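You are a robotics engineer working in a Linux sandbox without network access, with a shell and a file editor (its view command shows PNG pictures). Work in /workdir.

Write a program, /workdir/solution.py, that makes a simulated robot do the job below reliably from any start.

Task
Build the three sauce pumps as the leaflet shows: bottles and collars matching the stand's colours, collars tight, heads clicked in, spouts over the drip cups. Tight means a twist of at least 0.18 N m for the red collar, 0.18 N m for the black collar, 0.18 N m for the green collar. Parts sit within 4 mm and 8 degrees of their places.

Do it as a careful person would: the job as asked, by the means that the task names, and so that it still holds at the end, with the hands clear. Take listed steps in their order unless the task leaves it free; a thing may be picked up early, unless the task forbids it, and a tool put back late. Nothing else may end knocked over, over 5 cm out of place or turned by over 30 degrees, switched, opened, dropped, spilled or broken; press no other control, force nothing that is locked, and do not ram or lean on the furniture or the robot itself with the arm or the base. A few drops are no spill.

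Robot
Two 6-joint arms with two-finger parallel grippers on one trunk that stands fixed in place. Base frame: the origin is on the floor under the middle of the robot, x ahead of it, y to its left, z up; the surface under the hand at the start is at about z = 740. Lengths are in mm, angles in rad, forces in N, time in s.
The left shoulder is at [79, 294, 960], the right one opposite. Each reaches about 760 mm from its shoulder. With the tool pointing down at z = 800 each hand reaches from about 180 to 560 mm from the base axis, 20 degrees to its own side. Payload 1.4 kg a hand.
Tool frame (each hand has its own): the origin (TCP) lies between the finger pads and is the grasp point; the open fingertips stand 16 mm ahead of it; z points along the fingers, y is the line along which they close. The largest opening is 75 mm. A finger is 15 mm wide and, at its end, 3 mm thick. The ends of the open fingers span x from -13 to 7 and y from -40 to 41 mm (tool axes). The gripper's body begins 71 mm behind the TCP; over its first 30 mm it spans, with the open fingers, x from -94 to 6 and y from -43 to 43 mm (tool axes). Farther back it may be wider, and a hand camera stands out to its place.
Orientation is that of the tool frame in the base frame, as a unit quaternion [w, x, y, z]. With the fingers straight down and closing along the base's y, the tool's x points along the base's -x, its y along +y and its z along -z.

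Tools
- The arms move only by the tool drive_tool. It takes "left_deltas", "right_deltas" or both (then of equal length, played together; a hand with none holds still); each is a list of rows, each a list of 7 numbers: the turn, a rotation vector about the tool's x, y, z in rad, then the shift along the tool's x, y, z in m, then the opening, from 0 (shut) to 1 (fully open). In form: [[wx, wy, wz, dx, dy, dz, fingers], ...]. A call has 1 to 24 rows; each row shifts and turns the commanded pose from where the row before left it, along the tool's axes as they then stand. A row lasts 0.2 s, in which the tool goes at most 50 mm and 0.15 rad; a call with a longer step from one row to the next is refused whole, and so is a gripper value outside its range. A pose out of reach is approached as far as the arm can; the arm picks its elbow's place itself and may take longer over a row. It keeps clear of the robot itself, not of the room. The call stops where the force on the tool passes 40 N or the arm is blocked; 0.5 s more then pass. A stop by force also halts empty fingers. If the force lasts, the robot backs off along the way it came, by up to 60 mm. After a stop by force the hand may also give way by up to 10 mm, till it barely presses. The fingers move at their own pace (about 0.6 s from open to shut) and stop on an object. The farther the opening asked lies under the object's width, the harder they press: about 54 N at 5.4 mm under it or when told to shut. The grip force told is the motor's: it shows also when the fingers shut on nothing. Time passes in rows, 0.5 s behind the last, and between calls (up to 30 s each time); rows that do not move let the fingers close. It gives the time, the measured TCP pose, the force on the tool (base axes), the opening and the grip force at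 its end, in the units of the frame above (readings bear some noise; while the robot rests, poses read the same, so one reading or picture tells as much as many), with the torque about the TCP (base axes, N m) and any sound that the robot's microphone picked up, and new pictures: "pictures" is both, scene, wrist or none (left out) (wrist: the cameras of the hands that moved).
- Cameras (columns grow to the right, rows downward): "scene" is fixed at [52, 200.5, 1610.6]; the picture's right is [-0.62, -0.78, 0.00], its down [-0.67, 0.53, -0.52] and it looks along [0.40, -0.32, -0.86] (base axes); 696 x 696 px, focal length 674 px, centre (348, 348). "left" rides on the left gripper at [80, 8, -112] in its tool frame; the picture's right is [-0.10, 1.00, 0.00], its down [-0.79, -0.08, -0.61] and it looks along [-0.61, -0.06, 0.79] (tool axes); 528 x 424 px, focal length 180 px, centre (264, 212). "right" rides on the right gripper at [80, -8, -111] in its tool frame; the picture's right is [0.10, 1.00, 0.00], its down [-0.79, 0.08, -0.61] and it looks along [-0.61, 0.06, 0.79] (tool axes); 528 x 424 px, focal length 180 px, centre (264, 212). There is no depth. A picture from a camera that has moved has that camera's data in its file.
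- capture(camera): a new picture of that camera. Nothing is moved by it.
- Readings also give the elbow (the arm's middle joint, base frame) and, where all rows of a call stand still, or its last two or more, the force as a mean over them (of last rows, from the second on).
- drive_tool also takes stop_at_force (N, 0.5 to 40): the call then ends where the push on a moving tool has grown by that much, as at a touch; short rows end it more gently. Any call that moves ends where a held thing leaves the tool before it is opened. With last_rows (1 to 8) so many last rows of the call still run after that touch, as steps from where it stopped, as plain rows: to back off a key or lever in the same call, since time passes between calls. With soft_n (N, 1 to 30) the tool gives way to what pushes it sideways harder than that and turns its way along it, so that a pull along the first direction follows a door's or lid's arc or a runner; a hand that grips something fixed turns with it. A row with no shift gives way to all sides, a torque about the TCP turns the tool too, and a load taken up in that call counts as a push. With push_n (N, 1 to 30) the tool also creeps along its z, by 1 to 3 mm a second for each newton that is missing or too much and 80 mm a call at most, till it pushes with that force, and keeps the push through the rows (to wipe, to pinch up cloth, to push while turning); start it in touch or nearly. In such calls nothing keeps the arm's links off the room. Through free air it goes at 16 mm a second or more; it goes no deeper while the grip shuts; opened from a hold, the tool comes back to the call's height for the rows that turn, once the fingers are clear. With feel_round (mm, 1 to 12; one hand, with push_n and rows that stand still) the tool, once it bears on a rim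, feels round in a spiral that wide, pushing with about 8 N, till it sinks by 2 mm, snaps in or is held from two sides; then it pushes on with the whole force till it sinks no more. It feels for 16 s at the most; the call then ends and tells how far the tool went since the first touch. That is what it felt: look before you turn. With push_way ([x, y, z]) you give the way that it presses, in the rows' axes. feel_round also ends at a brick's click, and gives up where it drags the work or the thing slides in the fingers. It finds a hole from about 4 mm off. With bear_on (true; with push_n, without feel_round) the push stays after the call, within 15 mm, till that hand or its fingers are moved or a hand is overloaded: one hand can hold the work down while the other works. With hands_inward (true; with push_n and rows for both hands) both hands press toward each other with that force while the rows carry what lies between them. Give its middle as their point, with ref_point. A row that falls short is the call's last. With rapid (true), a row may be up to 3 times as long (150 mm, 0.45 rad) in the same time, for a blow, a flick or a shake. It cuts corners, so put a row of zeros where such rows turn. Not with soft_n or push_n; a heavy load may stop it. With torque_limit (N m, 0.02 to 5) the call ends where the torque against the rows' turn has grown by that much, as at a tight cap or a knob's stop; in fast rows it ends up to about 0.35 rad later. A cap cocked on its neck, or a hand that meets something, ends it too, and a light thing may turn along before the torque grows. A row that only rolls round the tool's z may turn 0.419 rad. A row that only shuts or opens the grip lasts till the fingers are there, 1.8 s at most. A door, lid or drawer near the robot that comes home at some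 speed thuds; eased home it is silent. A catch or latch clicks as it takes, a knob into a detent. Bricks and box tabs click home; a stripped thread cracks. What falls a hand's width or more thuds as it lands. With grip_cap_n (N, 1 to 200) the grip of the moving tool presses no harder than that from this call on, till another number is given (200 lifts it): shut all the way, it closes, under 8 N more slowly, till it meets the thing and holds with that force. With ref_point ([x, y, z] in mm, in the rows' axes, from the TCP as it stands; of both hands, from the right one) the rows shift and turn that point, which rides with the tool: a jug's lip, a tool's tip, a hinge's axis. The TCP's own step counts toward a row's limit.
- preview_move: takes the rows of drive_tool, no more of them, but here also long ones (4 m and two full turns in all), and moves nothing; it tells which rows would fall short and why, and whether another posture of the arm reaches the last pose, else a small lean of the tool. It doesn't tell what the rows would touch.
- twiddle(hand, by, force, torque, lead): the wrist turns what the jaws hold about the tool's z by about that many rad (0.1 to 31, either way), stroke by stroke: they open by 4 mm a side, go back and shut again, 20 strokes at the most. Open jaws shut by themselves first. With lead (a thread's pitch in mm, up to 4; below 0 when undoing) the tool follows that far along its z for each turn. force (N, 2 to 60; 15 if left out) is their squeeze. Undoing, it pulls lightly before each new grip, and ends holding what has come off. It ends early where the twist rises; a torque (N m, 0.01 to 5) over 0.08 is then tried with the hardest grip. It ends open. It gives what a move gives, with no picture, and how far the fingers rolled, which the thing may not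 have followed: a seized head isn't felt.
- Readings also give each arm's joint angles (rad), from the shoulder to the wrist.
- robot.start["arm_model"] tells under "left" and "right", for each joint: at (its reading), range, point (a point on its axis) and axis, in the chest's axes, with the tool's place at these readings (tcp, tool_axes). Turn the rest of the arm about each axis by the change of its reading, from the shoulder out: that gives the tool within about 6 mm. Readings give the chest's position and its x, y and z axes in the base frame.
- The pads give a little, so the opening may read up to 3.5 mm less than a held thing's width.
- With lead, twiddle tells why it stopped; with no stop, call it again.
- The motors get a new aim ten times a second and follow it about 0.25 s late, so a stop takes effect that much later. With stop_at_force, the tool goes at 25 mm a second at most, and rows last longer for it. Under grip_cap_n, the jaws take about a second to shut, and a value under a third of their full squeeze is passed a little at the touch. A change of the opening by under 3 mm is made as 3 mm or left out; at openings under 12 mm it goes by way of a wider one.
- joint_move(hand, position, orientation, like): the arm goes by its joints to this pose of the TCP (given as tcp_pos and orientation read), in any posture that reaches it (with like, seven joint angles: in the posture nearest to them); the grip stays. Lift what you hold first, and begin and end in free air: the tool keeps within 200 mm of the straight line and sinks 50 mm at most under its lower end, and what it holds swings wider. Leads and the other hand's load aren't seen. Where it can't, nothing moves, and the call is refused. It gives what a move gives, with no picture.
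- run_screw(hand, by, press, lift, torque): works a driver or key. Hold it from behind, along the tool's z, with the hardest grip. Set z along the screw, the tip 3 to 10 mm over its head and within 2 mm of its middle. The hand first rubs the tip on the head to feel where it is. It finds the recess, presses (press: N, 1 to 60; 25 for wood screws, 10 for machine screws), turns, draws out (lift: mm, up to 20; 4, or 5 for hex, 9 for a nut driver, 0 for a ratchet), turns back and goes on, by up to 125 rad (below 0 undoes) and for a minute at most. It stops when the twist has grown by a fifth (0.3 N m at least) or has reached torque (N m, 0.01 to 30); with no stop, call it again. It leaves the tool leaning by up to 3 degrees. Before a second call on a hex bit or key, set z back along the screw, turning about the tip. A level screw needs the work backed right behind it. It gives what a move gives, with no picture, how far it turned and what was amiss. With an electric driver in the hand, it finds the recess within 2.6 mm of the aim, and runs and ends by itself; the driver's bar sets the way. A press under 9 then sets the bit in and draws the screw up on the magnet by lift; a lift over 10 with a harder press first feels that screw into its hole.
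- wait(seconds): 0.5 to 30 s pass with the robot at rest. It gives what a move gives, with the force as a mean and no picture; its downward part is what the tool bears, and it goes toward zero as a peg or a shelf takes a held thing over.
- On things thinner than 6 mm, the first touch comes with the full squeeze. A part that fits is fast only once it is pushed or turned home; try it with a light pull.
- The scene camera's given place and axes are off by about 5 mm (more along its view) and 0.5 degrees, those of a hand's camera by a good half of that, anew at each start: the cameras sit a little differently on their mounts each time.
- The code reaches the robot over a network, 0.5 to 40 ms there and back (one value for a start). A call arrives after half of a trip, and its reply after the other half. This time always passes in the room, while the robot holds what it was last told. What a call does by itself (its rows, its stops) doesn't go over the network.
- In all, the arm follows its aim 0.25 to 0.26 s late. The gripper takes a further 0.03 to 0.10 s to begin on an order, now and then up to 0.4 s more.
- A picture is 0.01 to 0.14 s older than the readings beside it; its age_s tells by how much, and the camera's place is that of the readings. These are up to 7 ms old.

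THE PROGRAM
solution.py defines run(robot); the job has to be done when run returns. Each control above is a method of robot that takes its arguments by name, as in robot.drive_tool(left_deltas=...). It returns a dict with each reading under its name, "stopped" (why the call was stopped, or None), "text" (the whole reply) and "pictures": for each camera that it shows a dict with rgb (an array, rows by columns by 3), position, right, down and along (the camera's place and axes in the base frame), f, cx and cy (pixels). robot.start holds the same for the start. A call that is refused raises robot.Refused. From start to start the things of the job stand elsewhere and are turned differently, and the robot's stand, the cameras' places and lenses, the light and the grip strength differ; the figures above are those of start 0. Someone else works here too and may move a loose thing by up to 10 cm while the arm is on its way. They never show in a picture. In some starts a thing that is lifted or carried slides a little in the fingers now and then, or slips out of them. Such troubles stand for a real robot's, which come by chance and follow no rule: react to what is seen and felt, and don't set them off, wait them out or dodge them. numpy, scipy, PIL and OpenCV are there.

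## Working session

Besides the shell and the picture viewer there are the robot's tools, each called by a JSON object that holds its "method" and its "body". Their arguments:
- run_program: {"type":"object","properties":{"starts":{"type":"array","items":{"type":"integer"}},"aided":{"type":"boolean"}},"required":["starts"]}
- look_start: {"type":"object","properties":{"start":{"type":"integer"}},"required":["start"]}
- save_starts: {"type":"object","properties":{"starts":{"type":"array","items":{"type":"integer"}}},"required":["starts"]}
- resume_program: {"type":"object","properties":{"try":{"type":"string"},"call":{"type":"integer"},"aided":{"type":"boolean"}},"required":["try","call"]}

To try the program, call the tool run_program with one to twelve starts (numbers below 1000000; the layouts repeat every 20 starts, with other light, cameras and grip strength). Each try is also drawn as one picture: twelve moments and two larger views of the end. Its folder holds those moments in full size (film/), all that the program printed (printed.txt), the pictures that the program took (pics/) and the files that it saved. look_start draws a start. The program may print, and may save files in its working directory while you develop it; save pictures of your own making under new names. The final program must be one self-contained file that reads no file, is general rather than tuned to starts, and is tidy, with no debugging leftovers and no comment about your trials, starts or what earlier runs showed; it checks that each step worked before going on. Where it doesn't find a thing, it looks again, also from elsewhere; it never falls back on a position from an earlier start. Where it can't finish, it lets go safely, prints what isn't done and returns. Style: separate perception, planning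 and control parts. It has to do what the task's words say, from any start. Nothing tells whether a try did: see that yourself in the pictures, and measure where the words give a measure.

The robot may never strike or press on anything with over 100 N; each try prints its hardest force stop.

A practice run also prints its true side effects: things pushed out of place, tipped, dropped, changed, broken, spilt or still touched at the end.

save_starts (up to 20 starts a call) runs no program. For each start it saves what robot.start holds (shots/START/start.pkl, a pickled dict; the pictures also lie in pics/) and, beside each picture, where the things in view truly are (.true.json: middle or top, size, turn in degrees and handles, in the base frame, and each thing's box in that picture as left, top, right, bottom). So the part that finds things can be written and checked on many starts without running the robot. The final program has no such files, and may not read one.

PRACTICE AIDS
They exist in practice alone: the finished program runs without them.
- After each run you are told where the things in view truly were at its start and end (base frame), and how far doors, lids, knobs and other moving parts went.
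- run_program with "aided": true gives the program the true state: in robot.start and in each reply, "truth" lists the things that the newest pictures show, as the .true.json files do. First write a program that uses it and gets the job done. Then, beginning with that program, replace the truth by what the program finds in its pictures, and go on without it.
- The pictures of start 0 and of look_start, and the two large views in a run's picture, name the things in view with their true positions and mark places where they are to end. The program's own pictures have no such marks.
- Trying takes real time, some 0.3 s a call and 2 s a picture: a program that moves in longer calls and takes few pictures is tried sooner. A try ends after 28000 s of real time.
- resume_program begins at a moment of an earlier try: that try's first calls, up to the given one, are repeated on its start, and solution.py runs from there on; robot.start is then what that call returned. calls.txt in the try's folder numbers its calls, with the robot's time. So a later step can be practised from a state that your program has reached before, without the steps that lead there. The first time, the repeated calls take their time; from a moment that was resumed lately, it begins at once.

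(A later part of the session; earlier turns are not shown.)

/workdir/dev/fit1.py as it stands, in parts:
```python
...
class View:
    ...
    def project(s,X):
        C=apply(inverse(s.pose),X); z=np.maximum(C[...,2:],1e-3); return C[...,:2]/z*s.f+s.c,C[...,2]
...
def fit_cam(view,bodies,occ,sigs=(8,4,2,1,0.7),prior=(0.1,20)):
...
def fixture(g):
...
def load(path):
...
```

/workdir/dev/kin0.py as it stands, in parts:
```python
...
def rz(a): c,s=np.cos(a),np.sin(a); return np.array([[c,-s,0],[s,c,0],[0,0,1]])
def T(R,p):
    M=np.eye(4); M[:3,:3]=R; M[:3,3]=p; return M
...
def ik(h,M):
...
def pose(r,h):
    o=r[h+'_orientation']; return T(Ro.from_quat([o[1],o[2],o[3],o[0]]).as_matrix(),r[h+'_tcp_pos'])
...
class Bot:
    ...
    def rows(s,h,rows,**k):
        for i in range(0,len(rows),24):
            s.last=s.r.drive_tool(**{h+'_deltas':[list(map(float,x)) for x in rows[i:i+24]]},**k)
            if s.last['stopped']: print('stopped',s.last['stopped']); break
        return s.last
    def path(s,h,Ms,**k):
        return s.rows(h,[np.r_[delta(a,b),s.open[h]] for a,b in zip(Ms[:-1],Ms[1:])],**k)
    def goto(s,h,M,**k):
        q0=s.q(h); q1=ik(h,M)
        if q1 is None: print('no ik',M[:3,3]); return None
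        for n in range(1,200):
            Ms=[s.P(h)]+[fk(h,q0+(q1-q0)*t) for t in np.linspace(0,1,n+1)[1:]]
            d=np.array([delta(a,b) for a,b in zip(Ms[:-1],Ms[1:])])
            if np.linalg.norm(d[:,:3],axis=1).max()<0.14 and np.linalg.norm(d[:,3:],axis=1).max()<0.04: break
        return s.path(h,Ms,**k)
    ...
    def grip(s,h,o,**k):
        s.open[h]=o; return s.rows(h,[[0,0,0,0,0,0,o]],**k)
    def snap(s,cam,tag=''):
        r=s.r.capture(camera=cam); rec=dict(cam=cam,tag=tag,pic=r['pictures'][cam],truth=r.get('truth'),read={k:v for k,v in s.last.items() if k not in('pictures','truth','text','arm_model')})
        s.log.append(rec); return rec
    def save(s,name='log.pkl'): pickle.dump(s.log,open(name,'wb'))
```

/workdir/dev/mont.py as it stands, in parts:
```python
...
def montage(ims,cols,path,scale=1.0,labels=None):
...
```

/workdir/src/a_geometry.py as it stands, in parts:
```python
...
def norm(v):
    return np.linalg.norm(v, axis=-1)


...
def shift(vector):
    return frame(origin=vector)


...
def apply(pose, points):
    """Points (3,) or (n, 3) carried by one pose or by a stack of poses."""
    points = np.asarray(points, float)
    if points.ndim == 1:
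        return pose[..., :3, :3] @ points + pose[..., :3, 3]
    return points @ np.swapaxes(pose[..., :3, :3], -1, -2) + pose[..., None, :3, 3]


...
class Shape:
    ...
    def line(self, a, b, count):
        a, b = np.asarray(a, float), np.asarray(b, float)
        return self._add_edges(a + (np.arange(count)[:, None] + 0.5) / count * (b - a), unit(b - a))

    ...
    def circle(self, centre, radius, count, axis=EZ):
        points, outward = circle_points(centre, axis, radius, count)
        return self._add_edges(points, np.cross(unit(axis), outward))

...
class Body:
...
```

View /workdir/start0/pics/000_scene.png

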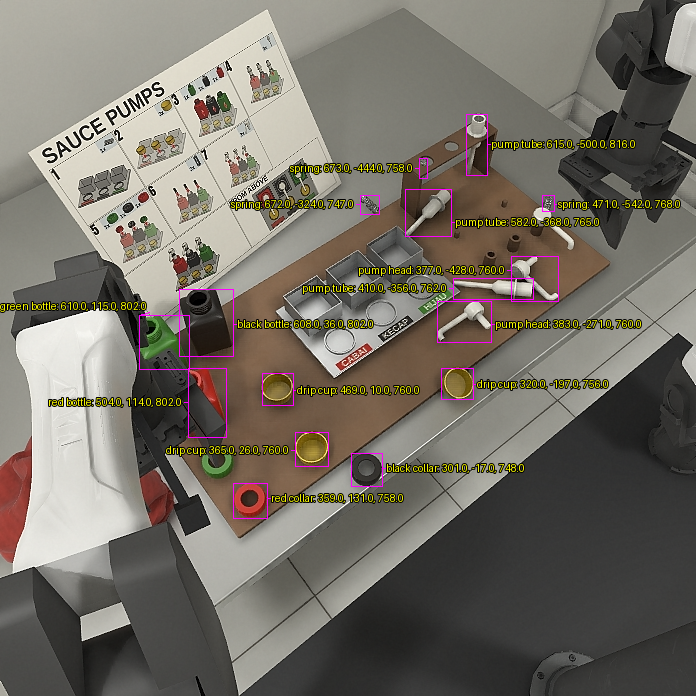

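```bash
cd /workdir; cat dev/fit1.py; cat dev/mont.py; ls runs/004_start0 runs/004_start0/pics | head -70
```

```text
"""material aware edge fitter, for measuring geometry"""
import sys; sys.path.insert(0,'/workdir/src'); sys.path.insert(0,'/workdir/dev')
from a_geometry import *
import pickle, kin0
from mont import montage
np.set_printoptions(precision=2,suppress=True,linewidth=200)
METAL,BROWN,RED,GREEN,BLACK,YELLOW,WHITE,COIL,UNKNOWN=range(9)
OPP=np.array([[1/3,1/3,1/3],[1,-1,0],[.5,.5,-1]])
PAL=np.array([(150,150,150),(125,92,70),(190,40,35),(70,145,55),(45,43,42),(185,150,40),(205,205,198),(150,150,150),(0,0,0)])@OPP.T
def contrasts():
    W=np.zeros((9,9,3)); E=np.zeros((9,9))
    for a in range(8):
        for b in range(8):
            d=PAL[a]-PAL[b]
            if norm(d[1:])>15: d=d*((0.0 if METAL in(a,b) or COIL in (a,b) else 0.5 if BLACK in (a,b) else 0.15),1,1); W[a,b]=unit(d)
            elif abs(d[0])>80: W[a,b]=np.sign(d[0])*0.6,0,0
            elif abs(d[0])>30: W[a,b]=np.sign(d[0])*0.6,0,0; E[a,b]=0.5
            else: W[a,b]=0.4,0,0; E[a,b]=1
    return W,E
CW,CE=contrasts()
class View:
    def __init__(s,pic,mask=None):
        s.rgb=pic['rgb']; s.f=pic['f']; s.c=np.array([pic['cx'],pic['cy']])-0.5
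        R=np.c_[pic['right'],pic['down'],pic['along']]; u,_,vt=np.linalg.svd(R); s.pose=frame(u@vt,pic['position']); s.pose0=s.pose.copy()
        im=s.rgb.astype(np.float32); px=im[::4,::4].reshape(-1,3); gain=np.ones(3)
        for tol in(0.25,0.12,0.06):
            p=px*gain; m=p.mean(1); ok=(np.ptp(p,axis=1)<tol*m)&(m>80)&(px.max(1)<245); c=np.median(p[ok]/m[ok,None],0); gain=gain/c
        s.im=cv2.GaussianBlur((im*gain@OPP.T).astype(np.float32),(0,0),0.6); s.mask=mask
    def project(s,X):
        C=apply(inverse(s.pose),X); z=np.maximum(C[...,2:],1e-3); return C[...,:2]/z*s.f+s.c,C[...,2]
    def rays(s,uv): return np.c_[(uv-s.c)/s.f,np.ones(len(uv))]@s.pose[:3,:3].T
def edge_points(body,eye):
    e=body.shape.edges; P=apply(body.pose,e[:,:3]); D=e[:,3:6]@body.pose[:3,:3].T
    l=e[:,6]>0
    if not l.any(): return P,D,np.ones(len(P),bool)
    c,a,r,k=P[l],D[l],e[l,6:7],e[l,7:8]; v=eye-c; h=np.sum(v*a,-1,keepdims=True); w=v-h*a; d=norm(w)[:,None]; w=w/d
    cs=(r+k*h)/d; ok=np.abs(cs[:,0])<0.97; cs=np.clip(cs,-1,1); sn=np.sqrt(1-cs**2); t=np.cross(a,w)
    out=[(P[~l],D[~l],np.ones((~l).sum(),bool))]
    for sg in (1,-1):
        n=cs*w+sg*sn*t; out.append(((c+r*n),unit(a+k*n),ok))
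    return [np.concatenate(x) for x in zip(*out)]
def visible(view,body,occ):
    eye=view.pose[:3,3]; P,D,ok=edge_points(body,eye); uv,z=view.project(P); H,W=view.rgb.shape[:2]
    ok&=(z>15)&(uv[:,0]>3)&(uv[:,1]>3)&(uv[:,0]<W-4)&(uv[:,1]<H-4)
    i=np.flatnonzero(ok)
    if view.mask is not None: i=i[~view.mask[uv[i,1].round().astype(int),uv[i,0].round().astype(int)]]
    P,uv,z=P[i],uv[i],z[i]; tang=view.project(P+D[i]*0.5)[0]-uv; n=unit(np.c_[-tang[:,1],tang[:,0]])
    side=n*np.maximum(0.8,0.6*view.f/z)[:,None]
    t,m,_=first_hits(occ,eye,view.rays(np.vstack([uv,uv+side,uv-side])),np.repeat([0.5,0,0],len(uv))); t=t.reshape(3,-1); m=m.reshape(3,-1)
    k=(t[0]>z-1.0)&(m[1]!=UNKNOWN)&(m[2]!=UNKNOWN)
    return i[k],P[k],uv[k],n[k],m[1:,k].T
def peaks(view,uv,n,m,K):
    t=np.arange(-K-1,K+1.01,0.5); tg=np.c_[n[:,1],-n[:,0]]; prof=0
    for o in(-1,0,1):
        q=(uv[:,None]+t[None,:,None]*n[:,None]+o*tg[:,None]).astype(np.float32)
        prof=prof+cv2.remap(view.im,q[...,0],q[...,1],cv2.INTER_CUBIC,borderMode=cv2.BORDER_REPLICATE)/3
    s=np.einsum('ntc,nc->nt',prof[:,2:]-prof[:,:-2],CW[m[:,0],m[:,1]]); s=np.maximum(s,-s*CE[m[:,0],m[:,1]][:,None]); t=t[1:-1]
    a,b,c=s[:,:-2],s[:,1:-1],s[:,2:]; pk=(b>a)&(b>=c); off=t[1:-1]+0.25*(a-c)/np.minimum(a-2*b+c,-1e-6)*pk
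    return off,np.where(pk,b,0)*np.where(m[:,0]==m[:,1],0.5,1)[:,None]
def choose(off,st,cur,sig):
    sc=st**2/(st**2+5**2)*np.sqrt(st)*np.exp(-0.5*((off-cur[:,None])/sig)**2); j=sc.argmax(1); r=np.arange(len(j)); s=st[r,j]
    res=off[r,j]-cur; return res,s**2/(s**2+5**2)*np.exp(-0.5*(res/sig)**2)
def jac(view,P,n,pivot):
    C=apply(inverse(view.pose),P); g=np.c_[n*view.f/C[:,2:],-np.sum(n*C[:,:2],-1)*view.f/C[:,2]**2]@view.pose[:3,:3].T
    return np.c_[np.cross(P-pivot,g),g]
def step(pose,x,pivot): return shift(x[3:])@turned(pose,rot(x[:3]),pivot)
def fit_cam(view,bodies,occ,sigs=(8,4,2,1,0.7),prior=(0.1,20)):
    for sig in sigs:
        P,uv,n,m=[np.concatenate(x) for x in zip(*[visible(view,b,occ)[1:] for b in bodies])]
        if sig>2.5: k=m[:,0]!=m[:,1]; P,uv,n,m=P[k],uv[k],n[k],m[k]
        if len(P)<10: return 0,0,0
        off,st=peaks(view,uv,n,m,np.ceil(sig*2.5)); piv=view.pose[:3,3].copy(); J=-jac(view,P,n,piv); x=np.zeros(6)
        for it in range(6):
            res,w=choose(off,st,J@x,sig); H=J.T@(J*w[:,None])/sig**2+np.diag(np.r_[[prior[0]]*3,[prior[1]]*3]**-2.); x+=np.linalg.solve(H,J.T@(w*res)/sig**2)
        view.pose=step(view.pose,x,piv)
    k=m[:,0]!=m[:,1]
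    return k.sum(),w[k].mean(),np.sqrt((w*res**2).sum()/w.sum())
def fit_body(views,body,occ,sigs=(3,2,1,0.7),prior=np.r_[.2,.2,.2,10,10,10]):
    for sig in sigs:
        piv=body.middle; Js,offs,sts=[],[],[]
        for v in views:
            _,P,uv,n,m=visible(v,body,occ)
            if len(P)<3: continue
            off,st=peaks(v,uv,n,m,np.ceil(sig*2.5)); Js.append(jac(v,P,n,piv)); offs.append(off); sts.append(st)
        if not Js: return 0,0,0
        J,off,st=map(np.concatenate,(Js,offs,sts)); x=np.zeros(6)
        for it in range(6):
            res,w=choose(off,st,J@x,sig); H=J.T@(J*w[:,None])/sig**2+np.diag(prior**-2.); x+=np.linalg.solve(H,J.T@(w*res)/sig**2)
        body.pose=step(body.pose,x,piv)
    return len(J),w.sum()/len(J),np.sqrt((w*res**2).sum()/w.sum())
def draw(view,bodies,occ,sc=2,box=None,col=(0,255,255)):
    x0,y0,x1,y1=box or (0,0,view.rgb.shape[1],view.rgb.shape[0])
    M=np.array([[sc,0,(0.5-x0)*sc-0.5],[0,sc,(0.5-y0)*sc-0.5]],float)
    im=cv2.warpAffine(view.rgb,M,(int((x1-x0)*sc),int((y1-y0)*sc)),flags=cv2.INTER_CUBIC)
    for b in bodies:
        _,P,uv,n,m=visible(view,b,occ)
        for p,mm in zip(uv@M[:,:2].T+M[:,2],m): cv2.circle(im,tuple((p*16).round().astype(int)),16,col if mm[0]!=mm[1] else (255,0,255),-1,cv2.LINE_AA,4)
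    return im
def rect(x0,x1,y0,y1,z): return np.array([[x0,y0,z],[x1,y0,z],[x1,y1,z],[x0,y1,z]],float)
FX=dict(bx=160,by=360,bt=10,bz=0,sy=0,px0=-55,px1=95,py=125,pt=6,pitch=80,kx=55,kw=31.8,kh=42,rx=-11,rr=22,rh=10,lx0=-52,lx1=-38,lw=30,
  hy=-255,hp=55,gx=35,gr=4.3,gh=11,cx=-40,cr=9.2,ci=5,ch=25,ax=125,aw=20,al=84,ah=98,at=3,ar=11,aleg=4,ahx=125)
def fixture(g):
    g=type('G',(),g); s=Shape(BROWN)
    s.box((-g.bx,-g.by,-g.bt),(g.bx,g.by,0)).outline(rect(-g.bx,g.bx,-g.by,g.by,g.bz),(40,80)).outline(rect(-g.bx,g.bx,-g.by,g.by,-g.bt),(40,80))
    s.box((g.px0,g.sy-g.py,0),(g.px1,g.sy+g.py,g.pt-.1)).of(METAL).box((g.px0,g.sy-g.py,g.pt-.2),(g.px1,g.sy+g.py,g.pt))
    s.outline(rect(g.px0,g.px1,g.sy-g.py,g.sy+g.py,g.pt),(25,40))
    for k,col in zip((1,0,-1),(RED,BLACK,GREEN)):
        y=g.sy+k*g.pitch; ki=g.kw-1.8; s.of(METAL)
        for a,b in(((-g.kw,-g.kw),(g.kw,-ki)),((-g.kw,ki),(g.kw,g.kw)),((-g.kw,-g.kw),(-ki,g.kw)),((ki,-g.kw),(g.kw,g.kw))): s.box((g.kx+a[0],y+a[1],0),(g.kx+b[0],y+b[1],g.kh))
        c=rect(g.kx-g.kw,g.kx+g.kw,y-g.kw,y+g.kw,g.kh); s.outline(c,(10,))
        for p in c: s.line(p,(p[0],p[1],g.pt),6)
        s.circle((g.rx,y,g.rh),g.rr,20)
        s.of(col).box((g.lx0,y-g.lw,g.pt-.2),(g.lx1,y+g.lw,g.pt+0.05)).outline(rect(g.lx0,g.lx1,y-g.lw,y+g.lw,g.pt+0.05),(4,14))
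        y=g.hy+k*g.hp; s.of(BROWN)
        s.rod((g.gx,y,0),(g.gx,y,g.gh),g.gr,count=3).circle((g.gx,y,g.gh),g.gr,6).rod((g.cx,y,0),(g.cx,y,g.ch),g.cr,count=5).circle((g.cx,y,g.ch),g.cr,10).circle((g.cx,y,g.ch),g.ci,10).circle((g.cx,y,0),g.cr,10)
        s.of(BLACK).rod((g.cx,y,g.ch-1),(g.cx,y,g.ch+.05),g.ci)
        s.of(METAL).rod((g.ahx,y,g.ah-1),(g.ahx,y,g.ah+.05),g.ar).circle((g.ahx,y,g.ah),g.ar,16)
    s.of(BROWN).box((g.ax-g.aw,g.hy-g.al,g.ah-g.at),(g.ax+g.aw,g.hy+g.al,g.ah)); c=rect(g.ax-g.aw,g.ax+g.aw,g.hy-g.al,g.hy+g.al,g.ah); s.outline(c,(8,24))
    for p in c: s.line(p,(p[0],p[1],0),14)
    c=rect(g.ax-g.aw,g.ax+g.aw,g.hy-g.al+g.aleg,g.hy+g.al-g.aleg,g.ah-g.at); s.outline(c,(8,24))
    for p in c: s.line(p,(p[0],p[1],0),14)
    for k in(-1,1): s.box((g.ax-g.aw,g.hy+k*g.al,0),(g.ax+g.aw,g.hy+k*(g.al-g.aleg),g.ah))
    return s.finish()
def load(path):
    L=pickle.load(open(path,'rb')); masks={}
    for h in('left','right'):
        ims=[l['pic']['rgb'].mean(-1) for l in L if l['cam']==h and l['read'][h+'_opening']>70]
        if ims:
            m=(np.percentile(ims,85,axis=0)<85); m[:170]=0; masks[h]=cv2.dilate(m.astype(np.uint8),np.ones((9,9)))>0
    V=[View(l['pic'],masks.get(l['cam'])) for l in L]
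    for v,l in zip(V,L): v.rec=l; v.cam=l['cam']
    return V
def bundle(g,keys,make,views,sig,cams=True,others=lambda v:[],prior=3.0):
    S=make(g); Sk=[make({**g,k:g[k]+0.05}) for k in keys]; nk=len(keys); data=[]
    for v in views:
        eye=v.pose[:3,3].copy(); occ=[Body(S,p) for p in v.poses]+others(v)
        for p in v.poses:
            i,P,uv,n,m=visible(v,Body(S,p),occ)
            if len(P)<5: continue
            off,st=peaks(v,uv,n,m,np.ceil(sig*2.5)); Jc=jac(v,P,n,eye)
            Jg=np.stack([np.sum(Jc[:,3:]*(edge_points(Body(s,p),eye)[0][i]-P),-1)/0.05 for s in Sk],1)
            if cams: data.append([v,eye,Jg,-Jc,off,st,np.zeros(6)])
            else: data.append([p,apply(p,S.centre),Jg,jac(v,P,n,apply(p,S.centre)),off,st,None])
    if not cams:
        grp={}
        for d in data: grp.setdefault(id(d[0]),[]).append(d)
        data=[[x[0][0],x[0][1]]+[np.concatenate([d[k] for d in x]) for k in(2,3,4,5)]+[np.zeros(6)] for x in grp.values()]
    xg=np.zeros(nk)
    for it in range(6):
        Hs=np.eye(nk)/prior**2*30; bs=np.zeros(nk); keep=[]; W=E=N=0
        for d in data:
            _,_,Jg,Jc,off,st,xc=d; res,w=choose(off,st,Jg@xg+Jc@xc,sig); W+=w.sum(); E+=(w*res**2).sum(); N+=len(w); w=w/sig**2
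            A=np.linalg.inv(Jc.T@(Jc*w[:,None])+np.diag(np.r_[[.1]*3,[10]*3]**-2.)); B=Jc.T@(Jg*w[:,None]); c=Jc.T@(w*res)
            Hs+=Jg.T@(Jg*w[:,None])-B.T@A@B; bs+=Jg.T@(w*res)-B.T@A@c; keep.append((A,B,c))
        dg=np.linalg.solve(Hs,bs); xg+=dg
        for d,(A,B,c) in zip(data,keep): d[6]=d[6]+A@(c-B@dg)
    for d in data:
        if cams: d[0].pose=step(d[0].pose,d[6],d[1])
        else: d[0][:]=step(d[0],d[6],d[1])
    for k,x in zip(keys,xg): g[k]=float(round(g[k]+x,2))
    return round(float(W/N),3),round(float(np.sqrt(E/W)),3)

def sq(h,c,z): return np.array([(a*(h-c*i),b*(h-c*(1-i)),z) for a in(1,-1) for b in(1,-1) for i in(0,1)])
CUP=dict(r0=19,r1=22,h=20,ri=20.5)
def cup(g):
    g=type('G',(),g); return Shape(YELLOW).rod((0,0,0),(0,0,g.h),g.r0,g.r1,5).circle((0,0,g.h),g.r1,36).circle((0,0,0),g.r0,28).finish()
COL=dict(r=21,h=16,ri=11.5,z0=0)
def collar(g,m):
    g=type('G',(),g); s=Shape(m).rod((0,0,0),(0,0,g.h),g.r,count=4).circle((0,0,g.h),g.r,36).circle((0,0,g.z0),g.r,28).circle((0,0,g.h),g.ri,16)
    return s.of(BLACK if m!=BLACK else BROWN).rod((0,0,g.h-1),(0,0,g.h+.05),g.ri).finish()
BOT=dict(w=27.5,c=4,h1=76,h2=87,rn=16,h=104,ri=11,z0=0)
def bottle(g,m):
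    g=type('G',(),g); s=Shape(m).hull(sq(g.w,g.c*.6,0),sq(g.w,g.c*.6,g.h1),circle_points((0,0,g.h2),EZ,g.rn,8)[0]); k=g.w-g.c
    for a,b in((1,1),(1,-1),(-1,-1),(-1,1)): s.rod((a*k,b*k,4),(a*k,b*k,g.h1-3),g.c,count=12,solid=False)
    for z in(g.z0,g.h1):
        for a in(1,-1): s.line((-k,a*g.w,z),(k,a*g.w,z),8).line((a*g.w,-k,z),(a*g.w,k,z),8)
    s.rod((0,0,g.h2),(0,0,g.h),g.rn,count=5).circle((0,0,g.h),g.rn,24).circle((0,0,g.h),g.ri,20)
    return s.of(BLACK).rod((0,0,g.h-1),(0,0,g.h+.05),g.ri).finish()
TUB=dict(rd=4,z1=58,z2=68,rb=10,z3=94,z4=97,rf=16,rs=10,h=120,ri=7.5,z0=0)
def tube(g):
    g=type('G',(),g); Z=lambda z:(0,0,z); s=Shape(WHITE).rod(Z(g.z0),Z(g.z1),g.rd,count=14).circle(Z(g.z0),g.rd,8).rod(Z(g.z1),Z(g.z2),g.rd,g.rb,3).rod(Z(g.z2),Z(g.z3),g.rb,count=8)
    s.rod(Z(g.z3),Z(g.z4),g.rf).circle(Z(g.z3),g.rf,24).circle(Z(g.z4),g.rf,24).rod(Z(g.z4),Z(g.h),g.rs,count=7).circle(Z(g.h),g.rs,20).circle(Z(g.h),g.ri,14)
    return s.of(BLACK).rod(Z(g.h-1),Z(g.h+.05),g.ri).finish()
HED=dict(rs=4.5,z1=28,rk=14,h=45,zs=37,rp=4,xs=66,xe=68,ze=23,zb=37,z0=0,rt=13)
def head(g):
    g=type('G',(),g); Z=lambda z:(0,0,z); s=Shape(WHITE).rod(Z(g.z0),Z(g.z1),g.rs,count=8).circle(Z(g.z0),g.rs,8).rod(Z(g.z1),Z(g.h),g.rk,count=5).circle(Z(g.z1),g.rk,24).circle(Z(g.h),g.rt,24)
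    a,b,c=np.array([(0,0,g.zs),(g.xs,0,g.zb),(g.xe,0,g.ze)],float)
    s.rod(a,b+2*EX,g.rp).rod(a+.25*(b-a),a+.93*(b-a),g.rp,count=14,solid=False).rod(b,c,g.rp).rod(b+.3*(c-b),c,g.rp,count=3,solid=False).circle(c,g.rp,8,c-b)
    return s.finish()
SPR=dict(r=7,h=36,z0=0)
def spring(g):
    g=type('G',(),g); return Shape(COIL).rod((0,0,g.z0),(0,0,g.h),g.r,count=10).circle((0,0,g.z0),g.r,10).circle((0,0,g.h),g.r,10).finish()
MAT=dict(red=RED,black=BLACK,green=GREEN)
def truth(s):
    import json; th={}
    for c in ['scene','left','right']:
        for t in json.load(open(f'/workdir/shots/{s}/pics/000_{c}.true.json'))['things']: th[(t['name'],tuple(t['centre']))]=t
    return list(th.values())
def uprights(things):
    out=[]
    for t in things:
        if t['tilt']: continue
        n=t['name'].split(); P=upright(np.array(t['centre'])-[0,0,t['size'][2]/2],t['yaw']*DEG)
        S=cup(CUP) if n[1:]==['cup'] else collar(COL,MAT[n[0]]) if n[1:]==['collar'] else bottle(BOT,MAT[n[0]]) if n[1:]==['bottle'] else None
        if S: b=Body(S,P); b.name=t['name']; out.append(b)
    return out
import numpy as np, cv2, pickle, sys
def montage(ims,cols,path,scale=1.0,labels=None):
    h=max(i.shape[0] for i in ims); w=max(i.shape[1] for i in ims); rows=(len(ims)+cols-1)//cols
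    M=np.zeros((rows*h,cols*w,3),np.uint8)
    for k,i in enumerate(ims):
        i=np.ascontiguousarray(i.copy())
        if labels is not None: cv2.putText(i,str(labels[k]),(4,16),cv2.FONT_HERSHEY_SIMPLEX,0.55,(255,0,255),2)
        M[k//cols*h:k//cols*h+i.shape[0],k%cols*w:k%cols*w+i.shape[1]]=i
    if scale!=1: M=cv2.resize(M,None,fx=scale,fy=scale,interpolation=cv2.INTER_CUBIC if scale>1 else cv2.INTER_AREA)
    cv2.imwrite(path,M[...,::-1])
runs/004_start0:
calls.txt
film
film.png
log.pkl
out.txt
pics
printed.txt
solution.py

runs/004_start0/pics:
000_left.json
000_left.png
000_right.json
000_right.png
000_scene.json
000_scene.png
006_right.json
006_right.png
007_left.json
007_left.png
009_right.json
009_right.png
010_left.json
010_left.png
011_scene.json
011_scene.png
014_right.json
014_right.png
015_left.json
015_left.png
018_right.json
018_right.png
019_left.json
019_left.png
020_scene.json
020_scene.png
024_right.json
024_right.png
025_left.json
025_left.png
027_right.json
027_right.png
028_left.json
028_left.png
029_scene.json
029_scene.png
033_right.json
033_right.png
034_left.json
034_left.png
036_right.json
036_right.png
037_left.json
037_left.png
038_scene.json
038_scene.png
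041_right.json
041_right.png
042_left.json
042_left.png
045_right.json
045_right.png
046_left.json
046_left.png
047_scene.json
047_scene.png
052_right.json
052_right.png
056_right.json
```

```bash
cd /workdir; cat > /tmp/m.py <<'E'
import sys; sys.path.insert(0,'/workdir/dev')
from fit1 import *
L=pickle.load(open('runs/004_start0/log.pkl','rb'))
print([(i,l['cam'],l['tag']) for i,l in enumerate(L)])
ims=[l['pic']['rgb'] for l in L if l['cam']=='left']
montage([i[:300,80:480] for i in ims[:10]],3,'pics/m.png',1.4)
E
python /tmp/m.py
```

```text
[(0, 'right', ''), (1, 'left', ''), (2, 'right', ''), (3, 'left', ''), (4, 'scene', ''), (5, 'right', ''), (6, 'left', ''), (7, 'right', ''), (8, 'left', ''), (9, 'scene', ''), (10, 'right', ''), (11, 'left', ''), (12, 'right', ''), (13, 'left', ''), (14, 'scene', ''), (15, 'right', ''), (16, 'left', ''), (17, 'right', ''), (18, 'left', ''), (19, 'scene', ''), (20, 'right', ''), (21, 'left', ''), (22, 'right', ''), (23, 'left', ''), (24, 'scene', ''), (25, 'right', ''), (26, 'right', 'small'), (27, 'right', 'small'), (28, 'right', 'small'), (29, 'right', 'small'), (30, 'right', 'small'), (31, 'right', 'small'), (32, 'right', 'small'), (33, 'right', 'small'), (34, 'right', 'small'), (35, 'right', 'small'), (36, 'right', 'small'), (37, 'right', ''), (38, 'right', 'touch'), (39, 'right', 'push'), (40, 'right', 'touch'), (41, 'right', 'push')]
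```

View /workdir/pics/m.png

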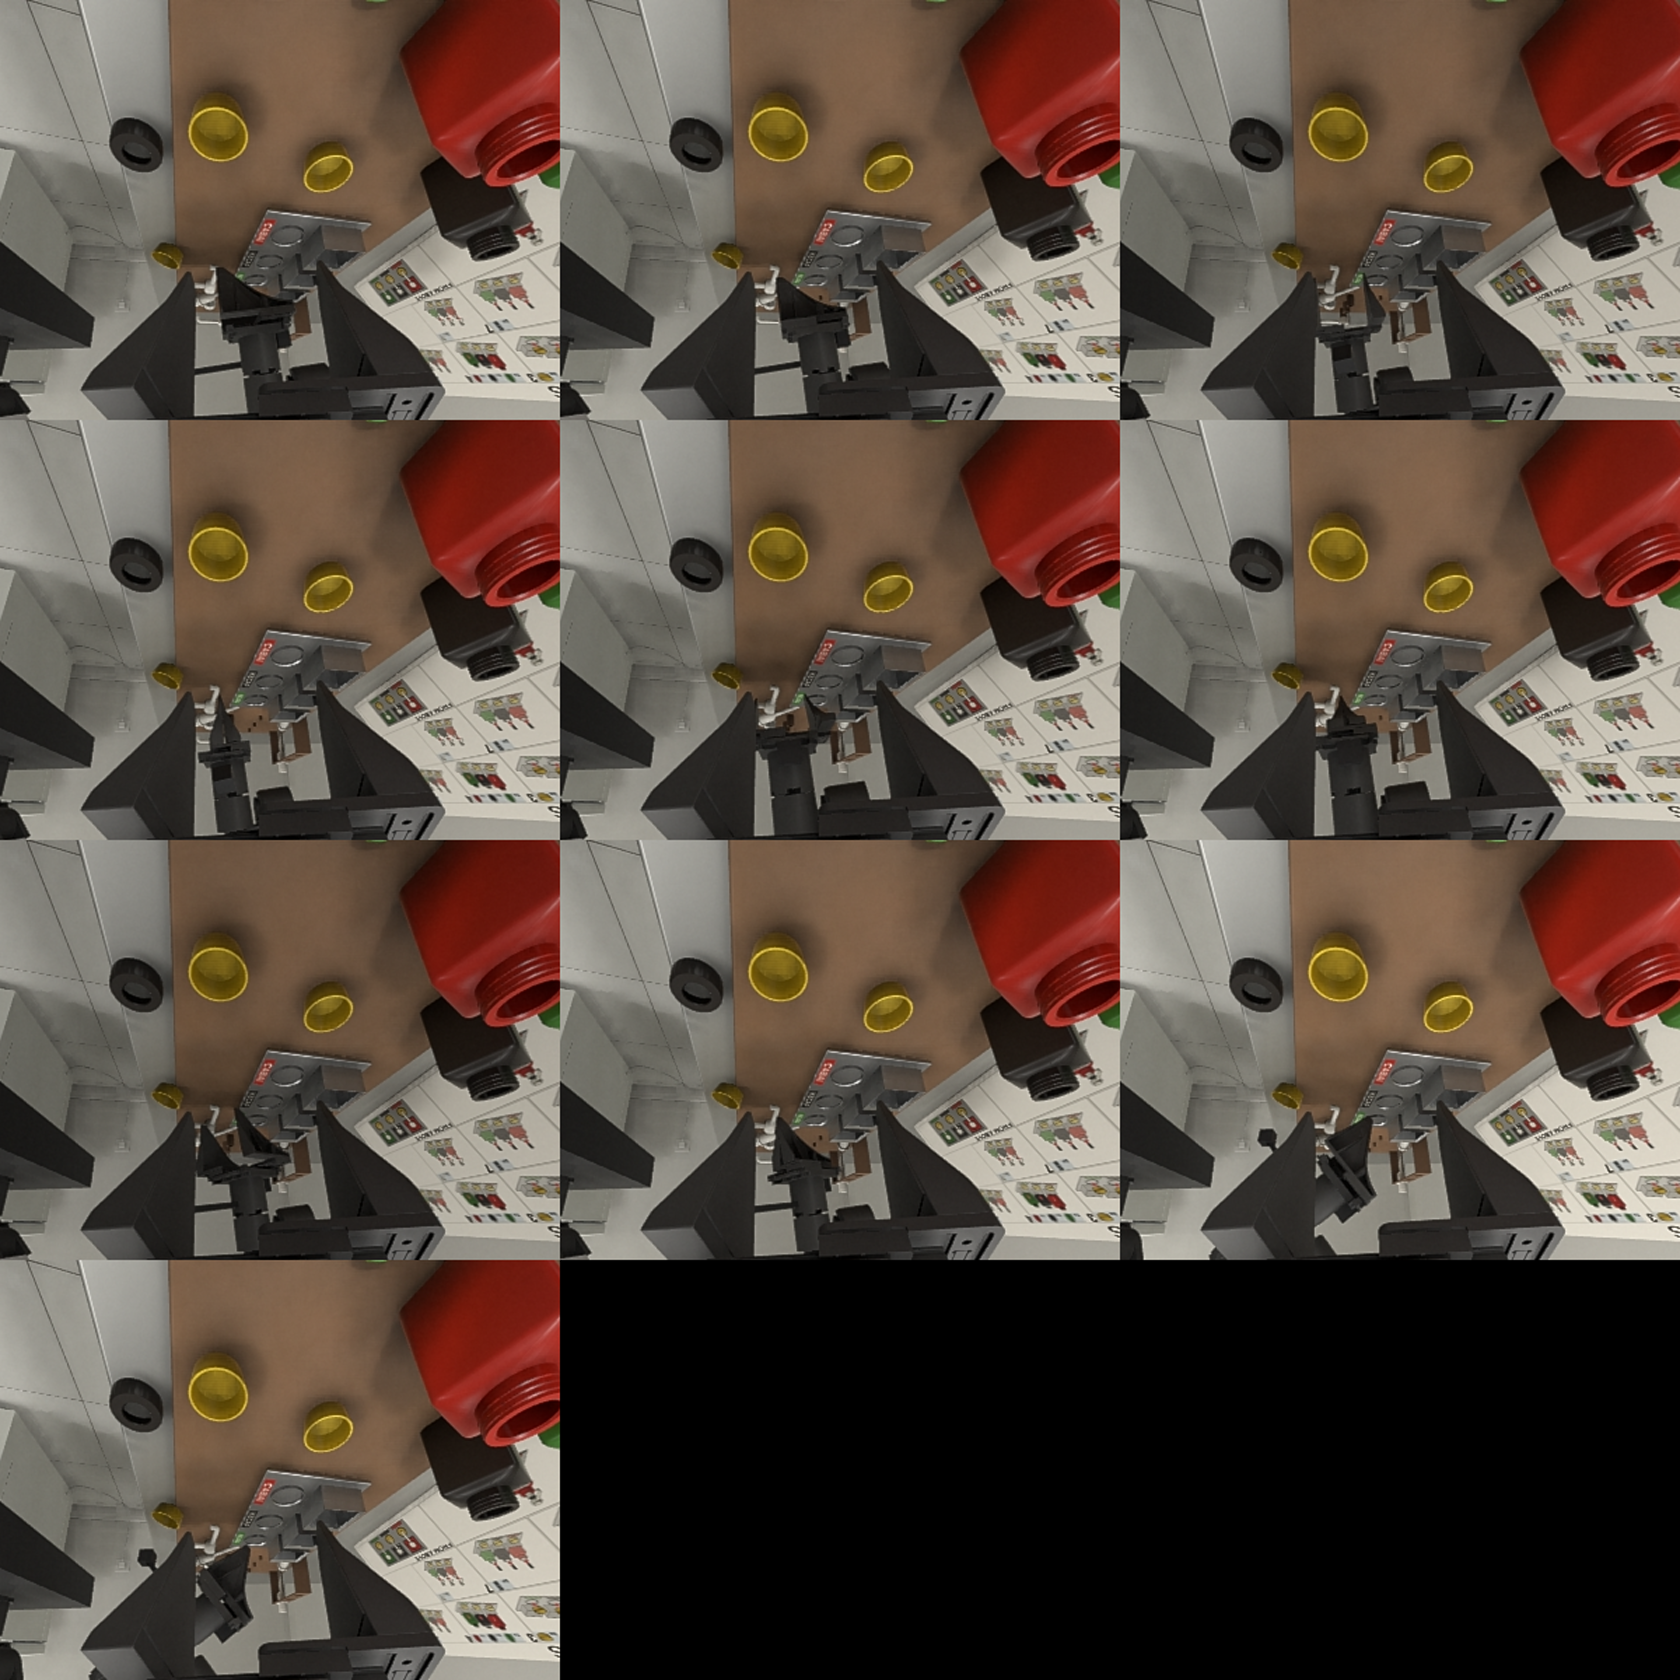

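```bash
cd /workdir; cat > /tmp/m.py <<'E'
import sys; sys.path.insert(0,'/workdir/dev')
from fit1 import *
V=load('runs/004_start0/log.pkl')
g,wp,sp=pickle.load(open('dev/g4.pkl','rb'))
F=Body(fixture(g),shift((490,-190,750)))
ims=[]
for v in V:
    if v.cam!='scene': continue
    v.pose=sp[0].copy(); print(fit_cam(v,[F],[F],(2,1)))
    P=kin0.pose(v.rec['read'],'right'); uv=v.project(apply(P,np.array([-30,0,-70.])))[0]
    box=(uv[0]-110,uv[1]-110,uv[0]+110,uv[1]+110); sc=3
    M=np.array([[sc,0,(0.5-box[0])*sc-0.5],[0,sc,(0.5-box[1])*sc-0.5]],float)
    im=cv2.warpAffine((255*(v.rgb/255.)**0.6).astype(np.uint8),M,(660,660),flags=cv2.INTER_CUBIC)
    def pt(x): return tuple(((v.project(apply(P,np.array(x,float)))[0]@M[:,:2].T+M[:,2])).round().astype(int))
    for a,c in zip(np.eye(3)*20,((255,0,0),(0,255,0),(0,0,255))): cv2.line(im,pt((0,0,0)),pt(a),c,1)
    cv2.circle(im,pt((80,-8,-111)),3,(255,0,255),-1); cv2.circle(im,pt((-44,0,-166)),3,(255,0,255),-1)
    ims.append(im)
montage(ims,3,'pics/m.png')
E
python /tmp/m.py
```

```text
(np.int64(675), np.float64(0.4134124896074425), np.float64(0.3294590940466693))
(np.int64(675), np.float64(0.49820145875753974), np.float64(0.3373207133001048))
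(np.int64(675), np.float64(0.44695778930336594), np.float64(0.3702607831782548))
(np.int64(674), np.float64(0.4361174420143871), np.float64(0.29589998749632923))
(np.int64(675), np.float64(0.506496278290019), np.float64(0.3293408134192141))
```

View /workdir/pics/m.png

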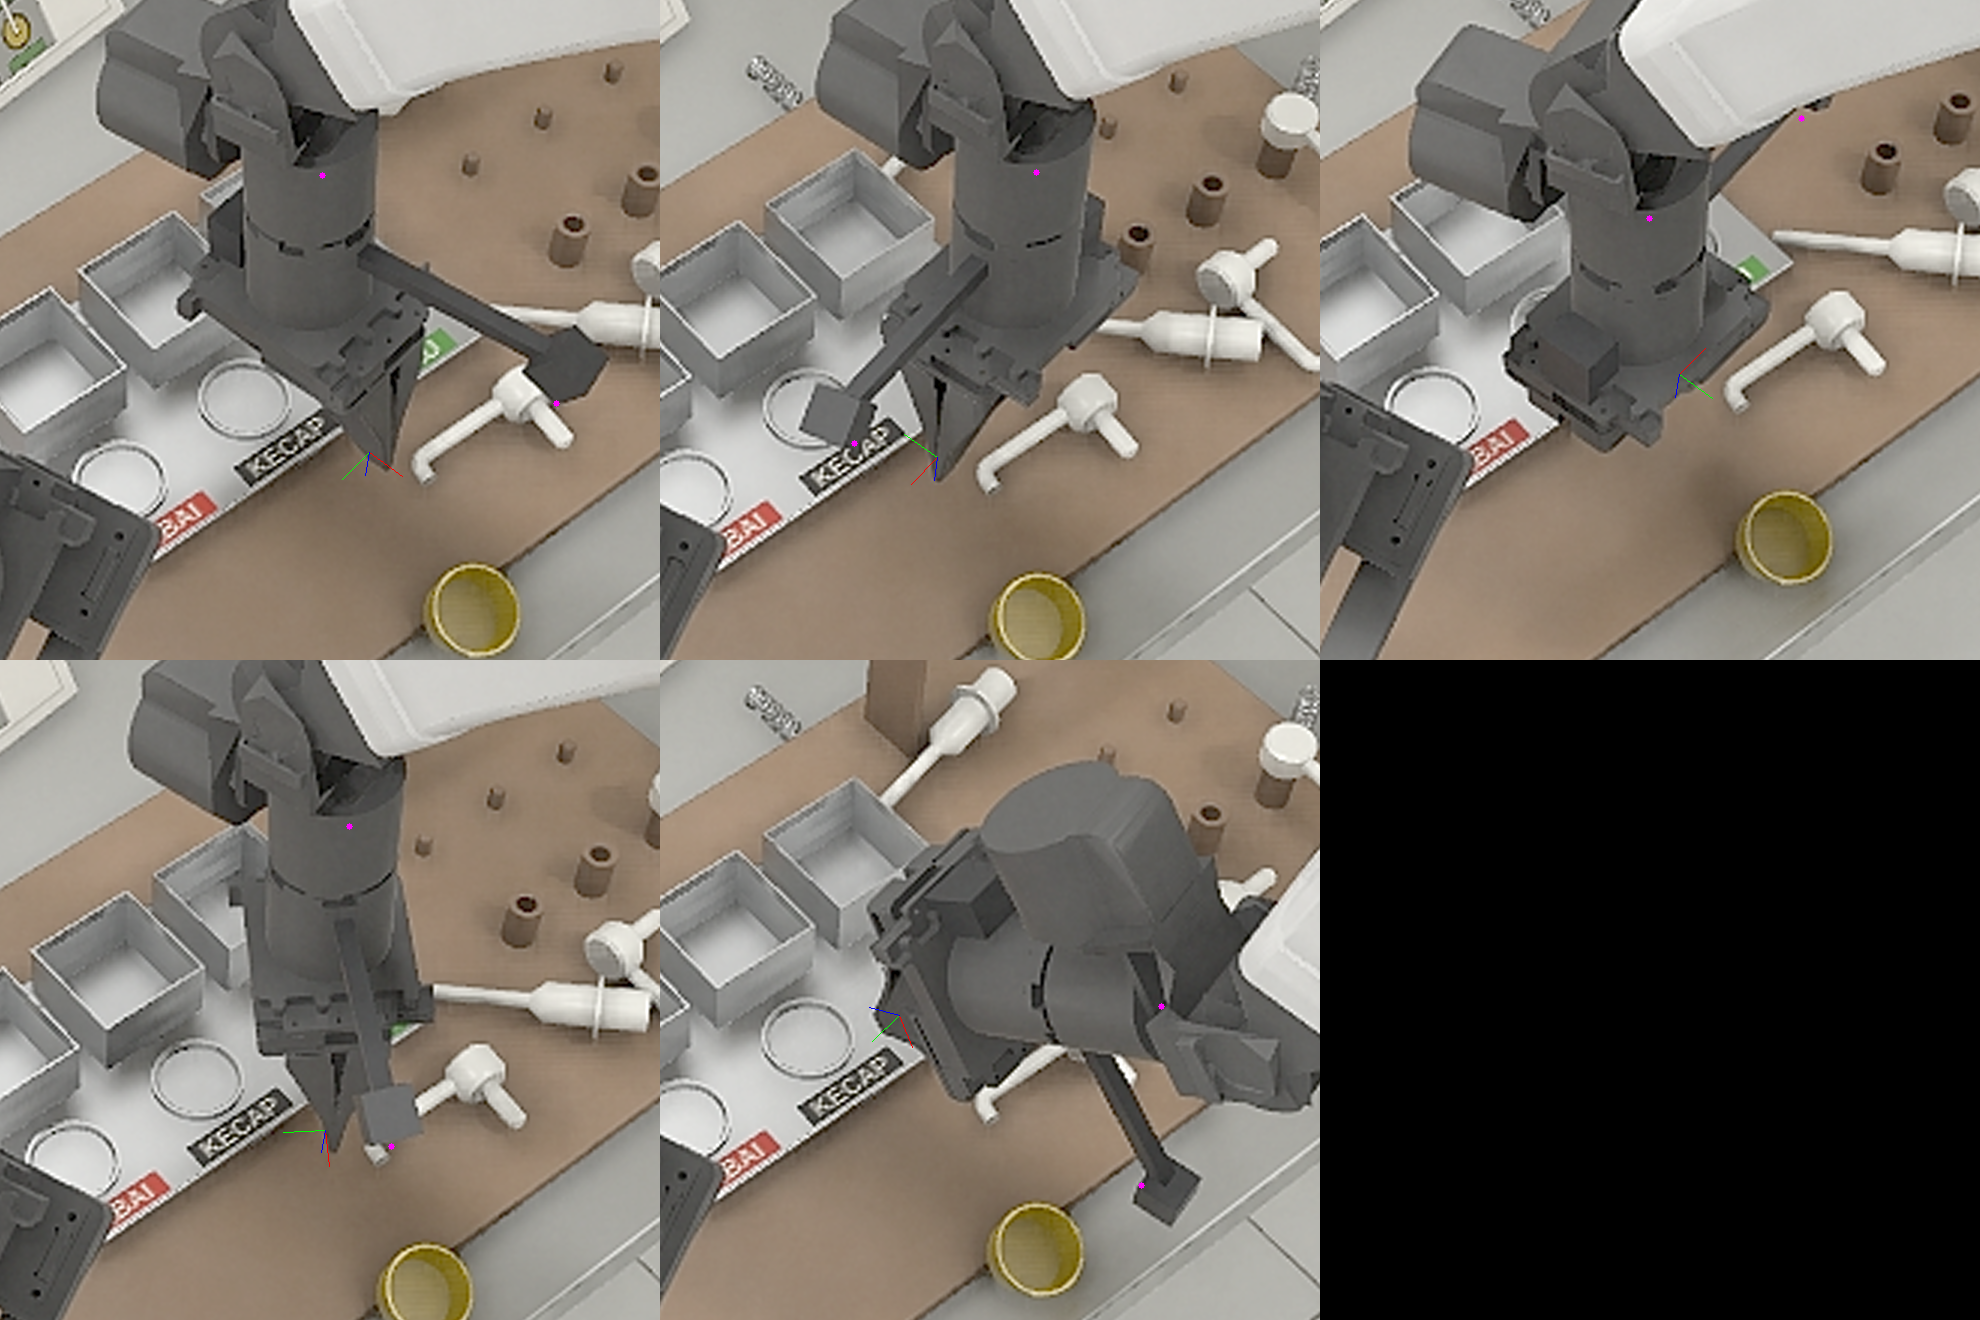

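```bash
cd /workdir; cat > solution.py <<'E'
import sys,time; sys.path.insert(0,'/workdir/dev')
from kin0 import *
def run(robot):
    t0=time.time(); b=Bot(robot); out=open('out.txt','w')
    def P(*a): print(*a,file=out,flush=True)
    P(t0)
    pic=robot.start['pictures']['scene']; c=np.array(pic['position']); al=np.array(pic['along']); ri=np.array(pic['right']); dn=np.array(pic['down'])
    h='left'
    for hh in('left','right'):
        for o in(1,.75,.5,.25,0,1): b.grip(hh,o); b.rows(hh,[[0,0,0,0,0,0,o]]*2); b.snap(hh,'open')
    best=None
    for d in range(450,800,25):
      for u in(0,50,100,-50):
        for v in(0,50,100,-50):
          for a in np.radians(range(0,360,10)):
            p=c+d*al+u*ri+v*dn; w=(p-c)/np.linalg.norm(p-c); z=np.cos(a)*ri+np.sin(a)*dn; z-=w*(w@z); z/=np.linalg.norm(z)
            for sg in(1,-1):
                Ms=[T(np.c_[sg*w,np.cross(z,sg*w),z]@rz(r),p+z*40) for r in np.radians([-90,-45,0,45,90])]
                if p[2]>950 and all(ik(h,M) is not None for M in Ms) and best is None: best=Ms
    if best is None: return
    for M in best:
        b.goto(h,M)
        for o in(1,0): b.grip(h,o); b.rows(h,[[0,0,0,0,0,0,o]]*2); b.snap('scene','side')
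    b.save(); P(time.time())
E
```

```text
(no output)
```

{"method": "run_program", "body": {"starts": [0,20,40], "aided": true}}

```text
start 0: the program ran to its end; ended at 59 s after 71 calls; force stops 0; side effects: none; picture: runs/005_start0/film.png
truly, at the start (base frame, mm): red bottle middle [504.0, 114.0, 802.0], turned 72.0 degrees; pump tube middle [582.0, -368.0, 765.0], turned 13.0 degrees; spring middle [673.0, -444.0, 758.0], turned 175.0 degrees; drip cup middle [320.0, -197.0, 756.0], turned 167.0 degrees; black bottle middle [608.0, 36.0, 802.0], turned 72.0 degrees; pump tube middle [410.0, -356.0, 762.0], turned -51.0 degrees; spring middle [672.0, -324.0, 747.0], turned -90.0 degrees; drip cup middle [469.0, 10.0, 760.0], turned 178.0 degrees; green bottle middle [610.0, 115.0, 802.0], turned -90.0 degrees; pump tube middle [615.0, -500.0, 816.0], turned -90.0 degrees; spring middle [471.0, -542.0, 768.0], turned -133.0 degrees; drip cup middle [365.0, 26.0, 760.0], turned -90.0 degrees; red collar middle [359.0, 131.0, 758.0], turned -92.0 degrees; pump head middle [377.0, -428.0, 760.0], turned -178.0 degrees; black collar middle [301.0, -17.0, 748.0], turned 26.0 degrees; pump head middle [383.0, -271.0, 760.0], turned 85.0 degrees
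truly, at the end (base frame, mm): red bottle middle [504.0, 114.0, 802.0], turned 72.0 degrees; pump tube middle [582.0, -368.0, 765.0], turned 13.0 degrees; spring middle [673.0, -444.0, 758.0], turned 175.0 degrees; drip cup middle [320.0, -197.0, 756.0], turned 167.0 degrees; black bottle middle [608.0, 36.0, 802.0], turned 72.0 degrees; pump tube middle [410.0, -356.0, 762.0], turned -51.0 degrees; spring middle [672.0, -324.0, 747.0], turned -90.0 degrees; drip cup middle [469.0, 10.0, 760.0], turned 178.0 degrees; green bottle middle [610.0, 115.0, 802.0], turned -90.0 degrees; pump tube middle [615.0, -500.0, 816.0], turned -90.0 degrees; spring middle [471.0, -542.0, 768.0], turned -133.0 degrees; drip cup middle [365.0, 26.0, 760.0], turned -90.0 degrees; red collar middle [359.0, 131.0, 758.0], turned -92.0 degrees; pump head middle [377.0, -428.0, 760.0], turned -178.0 degrees; black collar middle [301.0, -17.0, 748.0], turned 26.0 degrees; pump head middle [383.0, -271.0, 760.0], turned 85.0 degrees

start 20: the program ran to its end; ended at 58 s after 71 calls; force stops 0; side effects: none; picture: runs/005_start20/film.png
truly, at the start (base frame, mm): red bottle middle [504.0, 114.0, 802.0], turned 72.0 degrees; pump tube middle [582.0, -368.0, 765.0], turned 13.0 degrees; spring middle [673.0, -444.0, 758.0], turned 175.0 degrees; drip cup middle [320.0, -197.0, 756.0], turned 167.0 degrees; black bottle middle [608.0, 36.0, 802.0], turned 72.0 degrees; pump tube middle [410.0, -356.0, 762.0], turned -51.0 degrees; spring middle [672.0, -324.0, 747.0], turned -90.0 degrees; drip cup middle [469.0, 10.0, 760.0], turned 178.0 degrees; green bottle middle [610.0, 115.0, 802.0], turned -90.0 degrees; pump tube middle [615.0, -500.0, 816.0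], turned -90.0 degrees; spring middle [471.0, -542.0, 768.0], turned -133.0 degrees; drip cup middle [365.0, 26.0, 760.0], turned -90.0 degrees; red collar middle [359.0, 131.0, 758.0], turned -92.0 degrees; pump head middle [377.0, -428.0, 760.0], turned -178.0 degrees; black collar middle [301.0, -17.0, 748.0], turned 26.0 degrees; pump head middle [383.0, -271.0, 760.0], turned 85.0 degrees
truly, at the end (base frame, mm): red bottle middle [504.0, 114.0, 802.0], turned 72.0 degrees; pump tube middle [582.0, -368.0, 765.0], turned 13.0 degrees; spring middle [673.0, -444.0, 758.0], turned 175.0 degrees; drip cup middle [320.0, -197.0, 756.0], turned 167.0 degrees; black bottle middle [608.0, 36.0, 802.0], turned 72.0 degrees; pump tube middle [410.0, -356.0, 762.0], turned -51.0 degrees; spring middle [672.0, -324.0, 747.0], turned -90.0 degrees; drip cup middle [469.0, 10.0, 760.0], turned 178.0 degrees; green bottle middle [610.0, 115.0, 802.0], turned -90.0 degrees; pump tube middle [615.0, -500.0, 816.0], turned -90.0 degrees; spring middle [471.0, -542.0, 768.0], turned -133.0 degrees; drip cup middle [365.0, 26.0, 760.0], turned -90.0 degrees; red collar middle [359.0, 131.0, 758.0], turned -92.0 degrees; pump head middle [377.0, -428.0, 760.0], turned -178.0 degrees; black collar middle [301.0, -17.0, 748.0], turned 26.0 degrees; pump head middle [383.0, -271.0, 760.0], turned 85.0 degrees

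start 40: the program ran to its end; ended at 59 s after 71 calls; force stops 0; side effects: none; picture: runs/005_start40/film.png
truly, at the start (base frame, mm): red bottle middle [504.0, 114.0, 802.0], turned 72.0 degrees; pump tube middle [582.0, -368.0, 765.0], turned 12.0 degrees; spring middle [673.0, -444.0, 758.0], turned 175.0 degrees; drip cup middle [319.0, -198.0, 756.0], turned 167.0 degrees; black bottle middle [608.0, 36.0, 802.0], turned 72.0 degrees; pump tube middle [410.0, -357.0, 762.0], turned -51.0 degrees; spring middle [672.0, -324.0, 747.0], turned -90.0 degrees; drip cup middle [469.0, 10.0, 760.0], turned 177.0 degrees; green bottle middle [610.0, 115.0, 802.0], turned -90.0 degrees; pump tube middle [615.0, -500.0, 816.0], turned -90.0 degrees; spring middle [471.0, -542.0, 768.0], turned -133.0 degrees; drip cup middle [365.0, 26.0, 760.0], turned -90.0 degrees; red collar middle [359.0, 131.0, 758.0], turned -92.0 degrees; pump head middle [377.0, -428.0, 760.0], turned -178.0 degrees; black collar middle [301.0, -17.0, 748.0], turned 26.0 degrees; pump head middle [382.0, -271.0, 760.0], turned 85.0 degrees
truly, at the end (base frame, mm): red bottle middle [504.0, 114.0, 802.0], turned 72.0 degrees; pump tube middle [582.0, -368.0, 765.0], turned 12.0 degrees; spring middle [673.0, -444.0, 758.0], turned 175.0 degrees; drip cup middle [319.0, -198.0, 756.0], turned 167.0 degrees; black bottle middle [608.0, 36.0, 802.0], turned 72.0 degrees; pump tube middle [410.0, -357.0, 762.0], turned -51.0 degrees; spring middle [672.0, -324.0, 747.0], turned -90.0 degrees; drip cup middle [469.0, 10.0, 760.0], turned 177.0 degrees; green bottle middle [610.0, 115.0, 802.0], turned -90.0 degrees; pump tube middle [615.0, -500.0, 816.0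], turned -90.0 degrees; spring middle [471.0, -542.0, 768.0], turned -133.0 degrees; drip cup middle [365.0, 26.0, 760.0], turned -90.0 degrees; red collar middle [359.0, 131.0, 758.0], turned -92.0 degrees; pump head middle [377.0, -428.0, 760.0], turned -178.0 degrees; black collar middle [301.0, -17.0, 748.0], turned 26.0 degrees; pump head middle [382.0, -271.0, 760.0], turned 85.0 degrees
```

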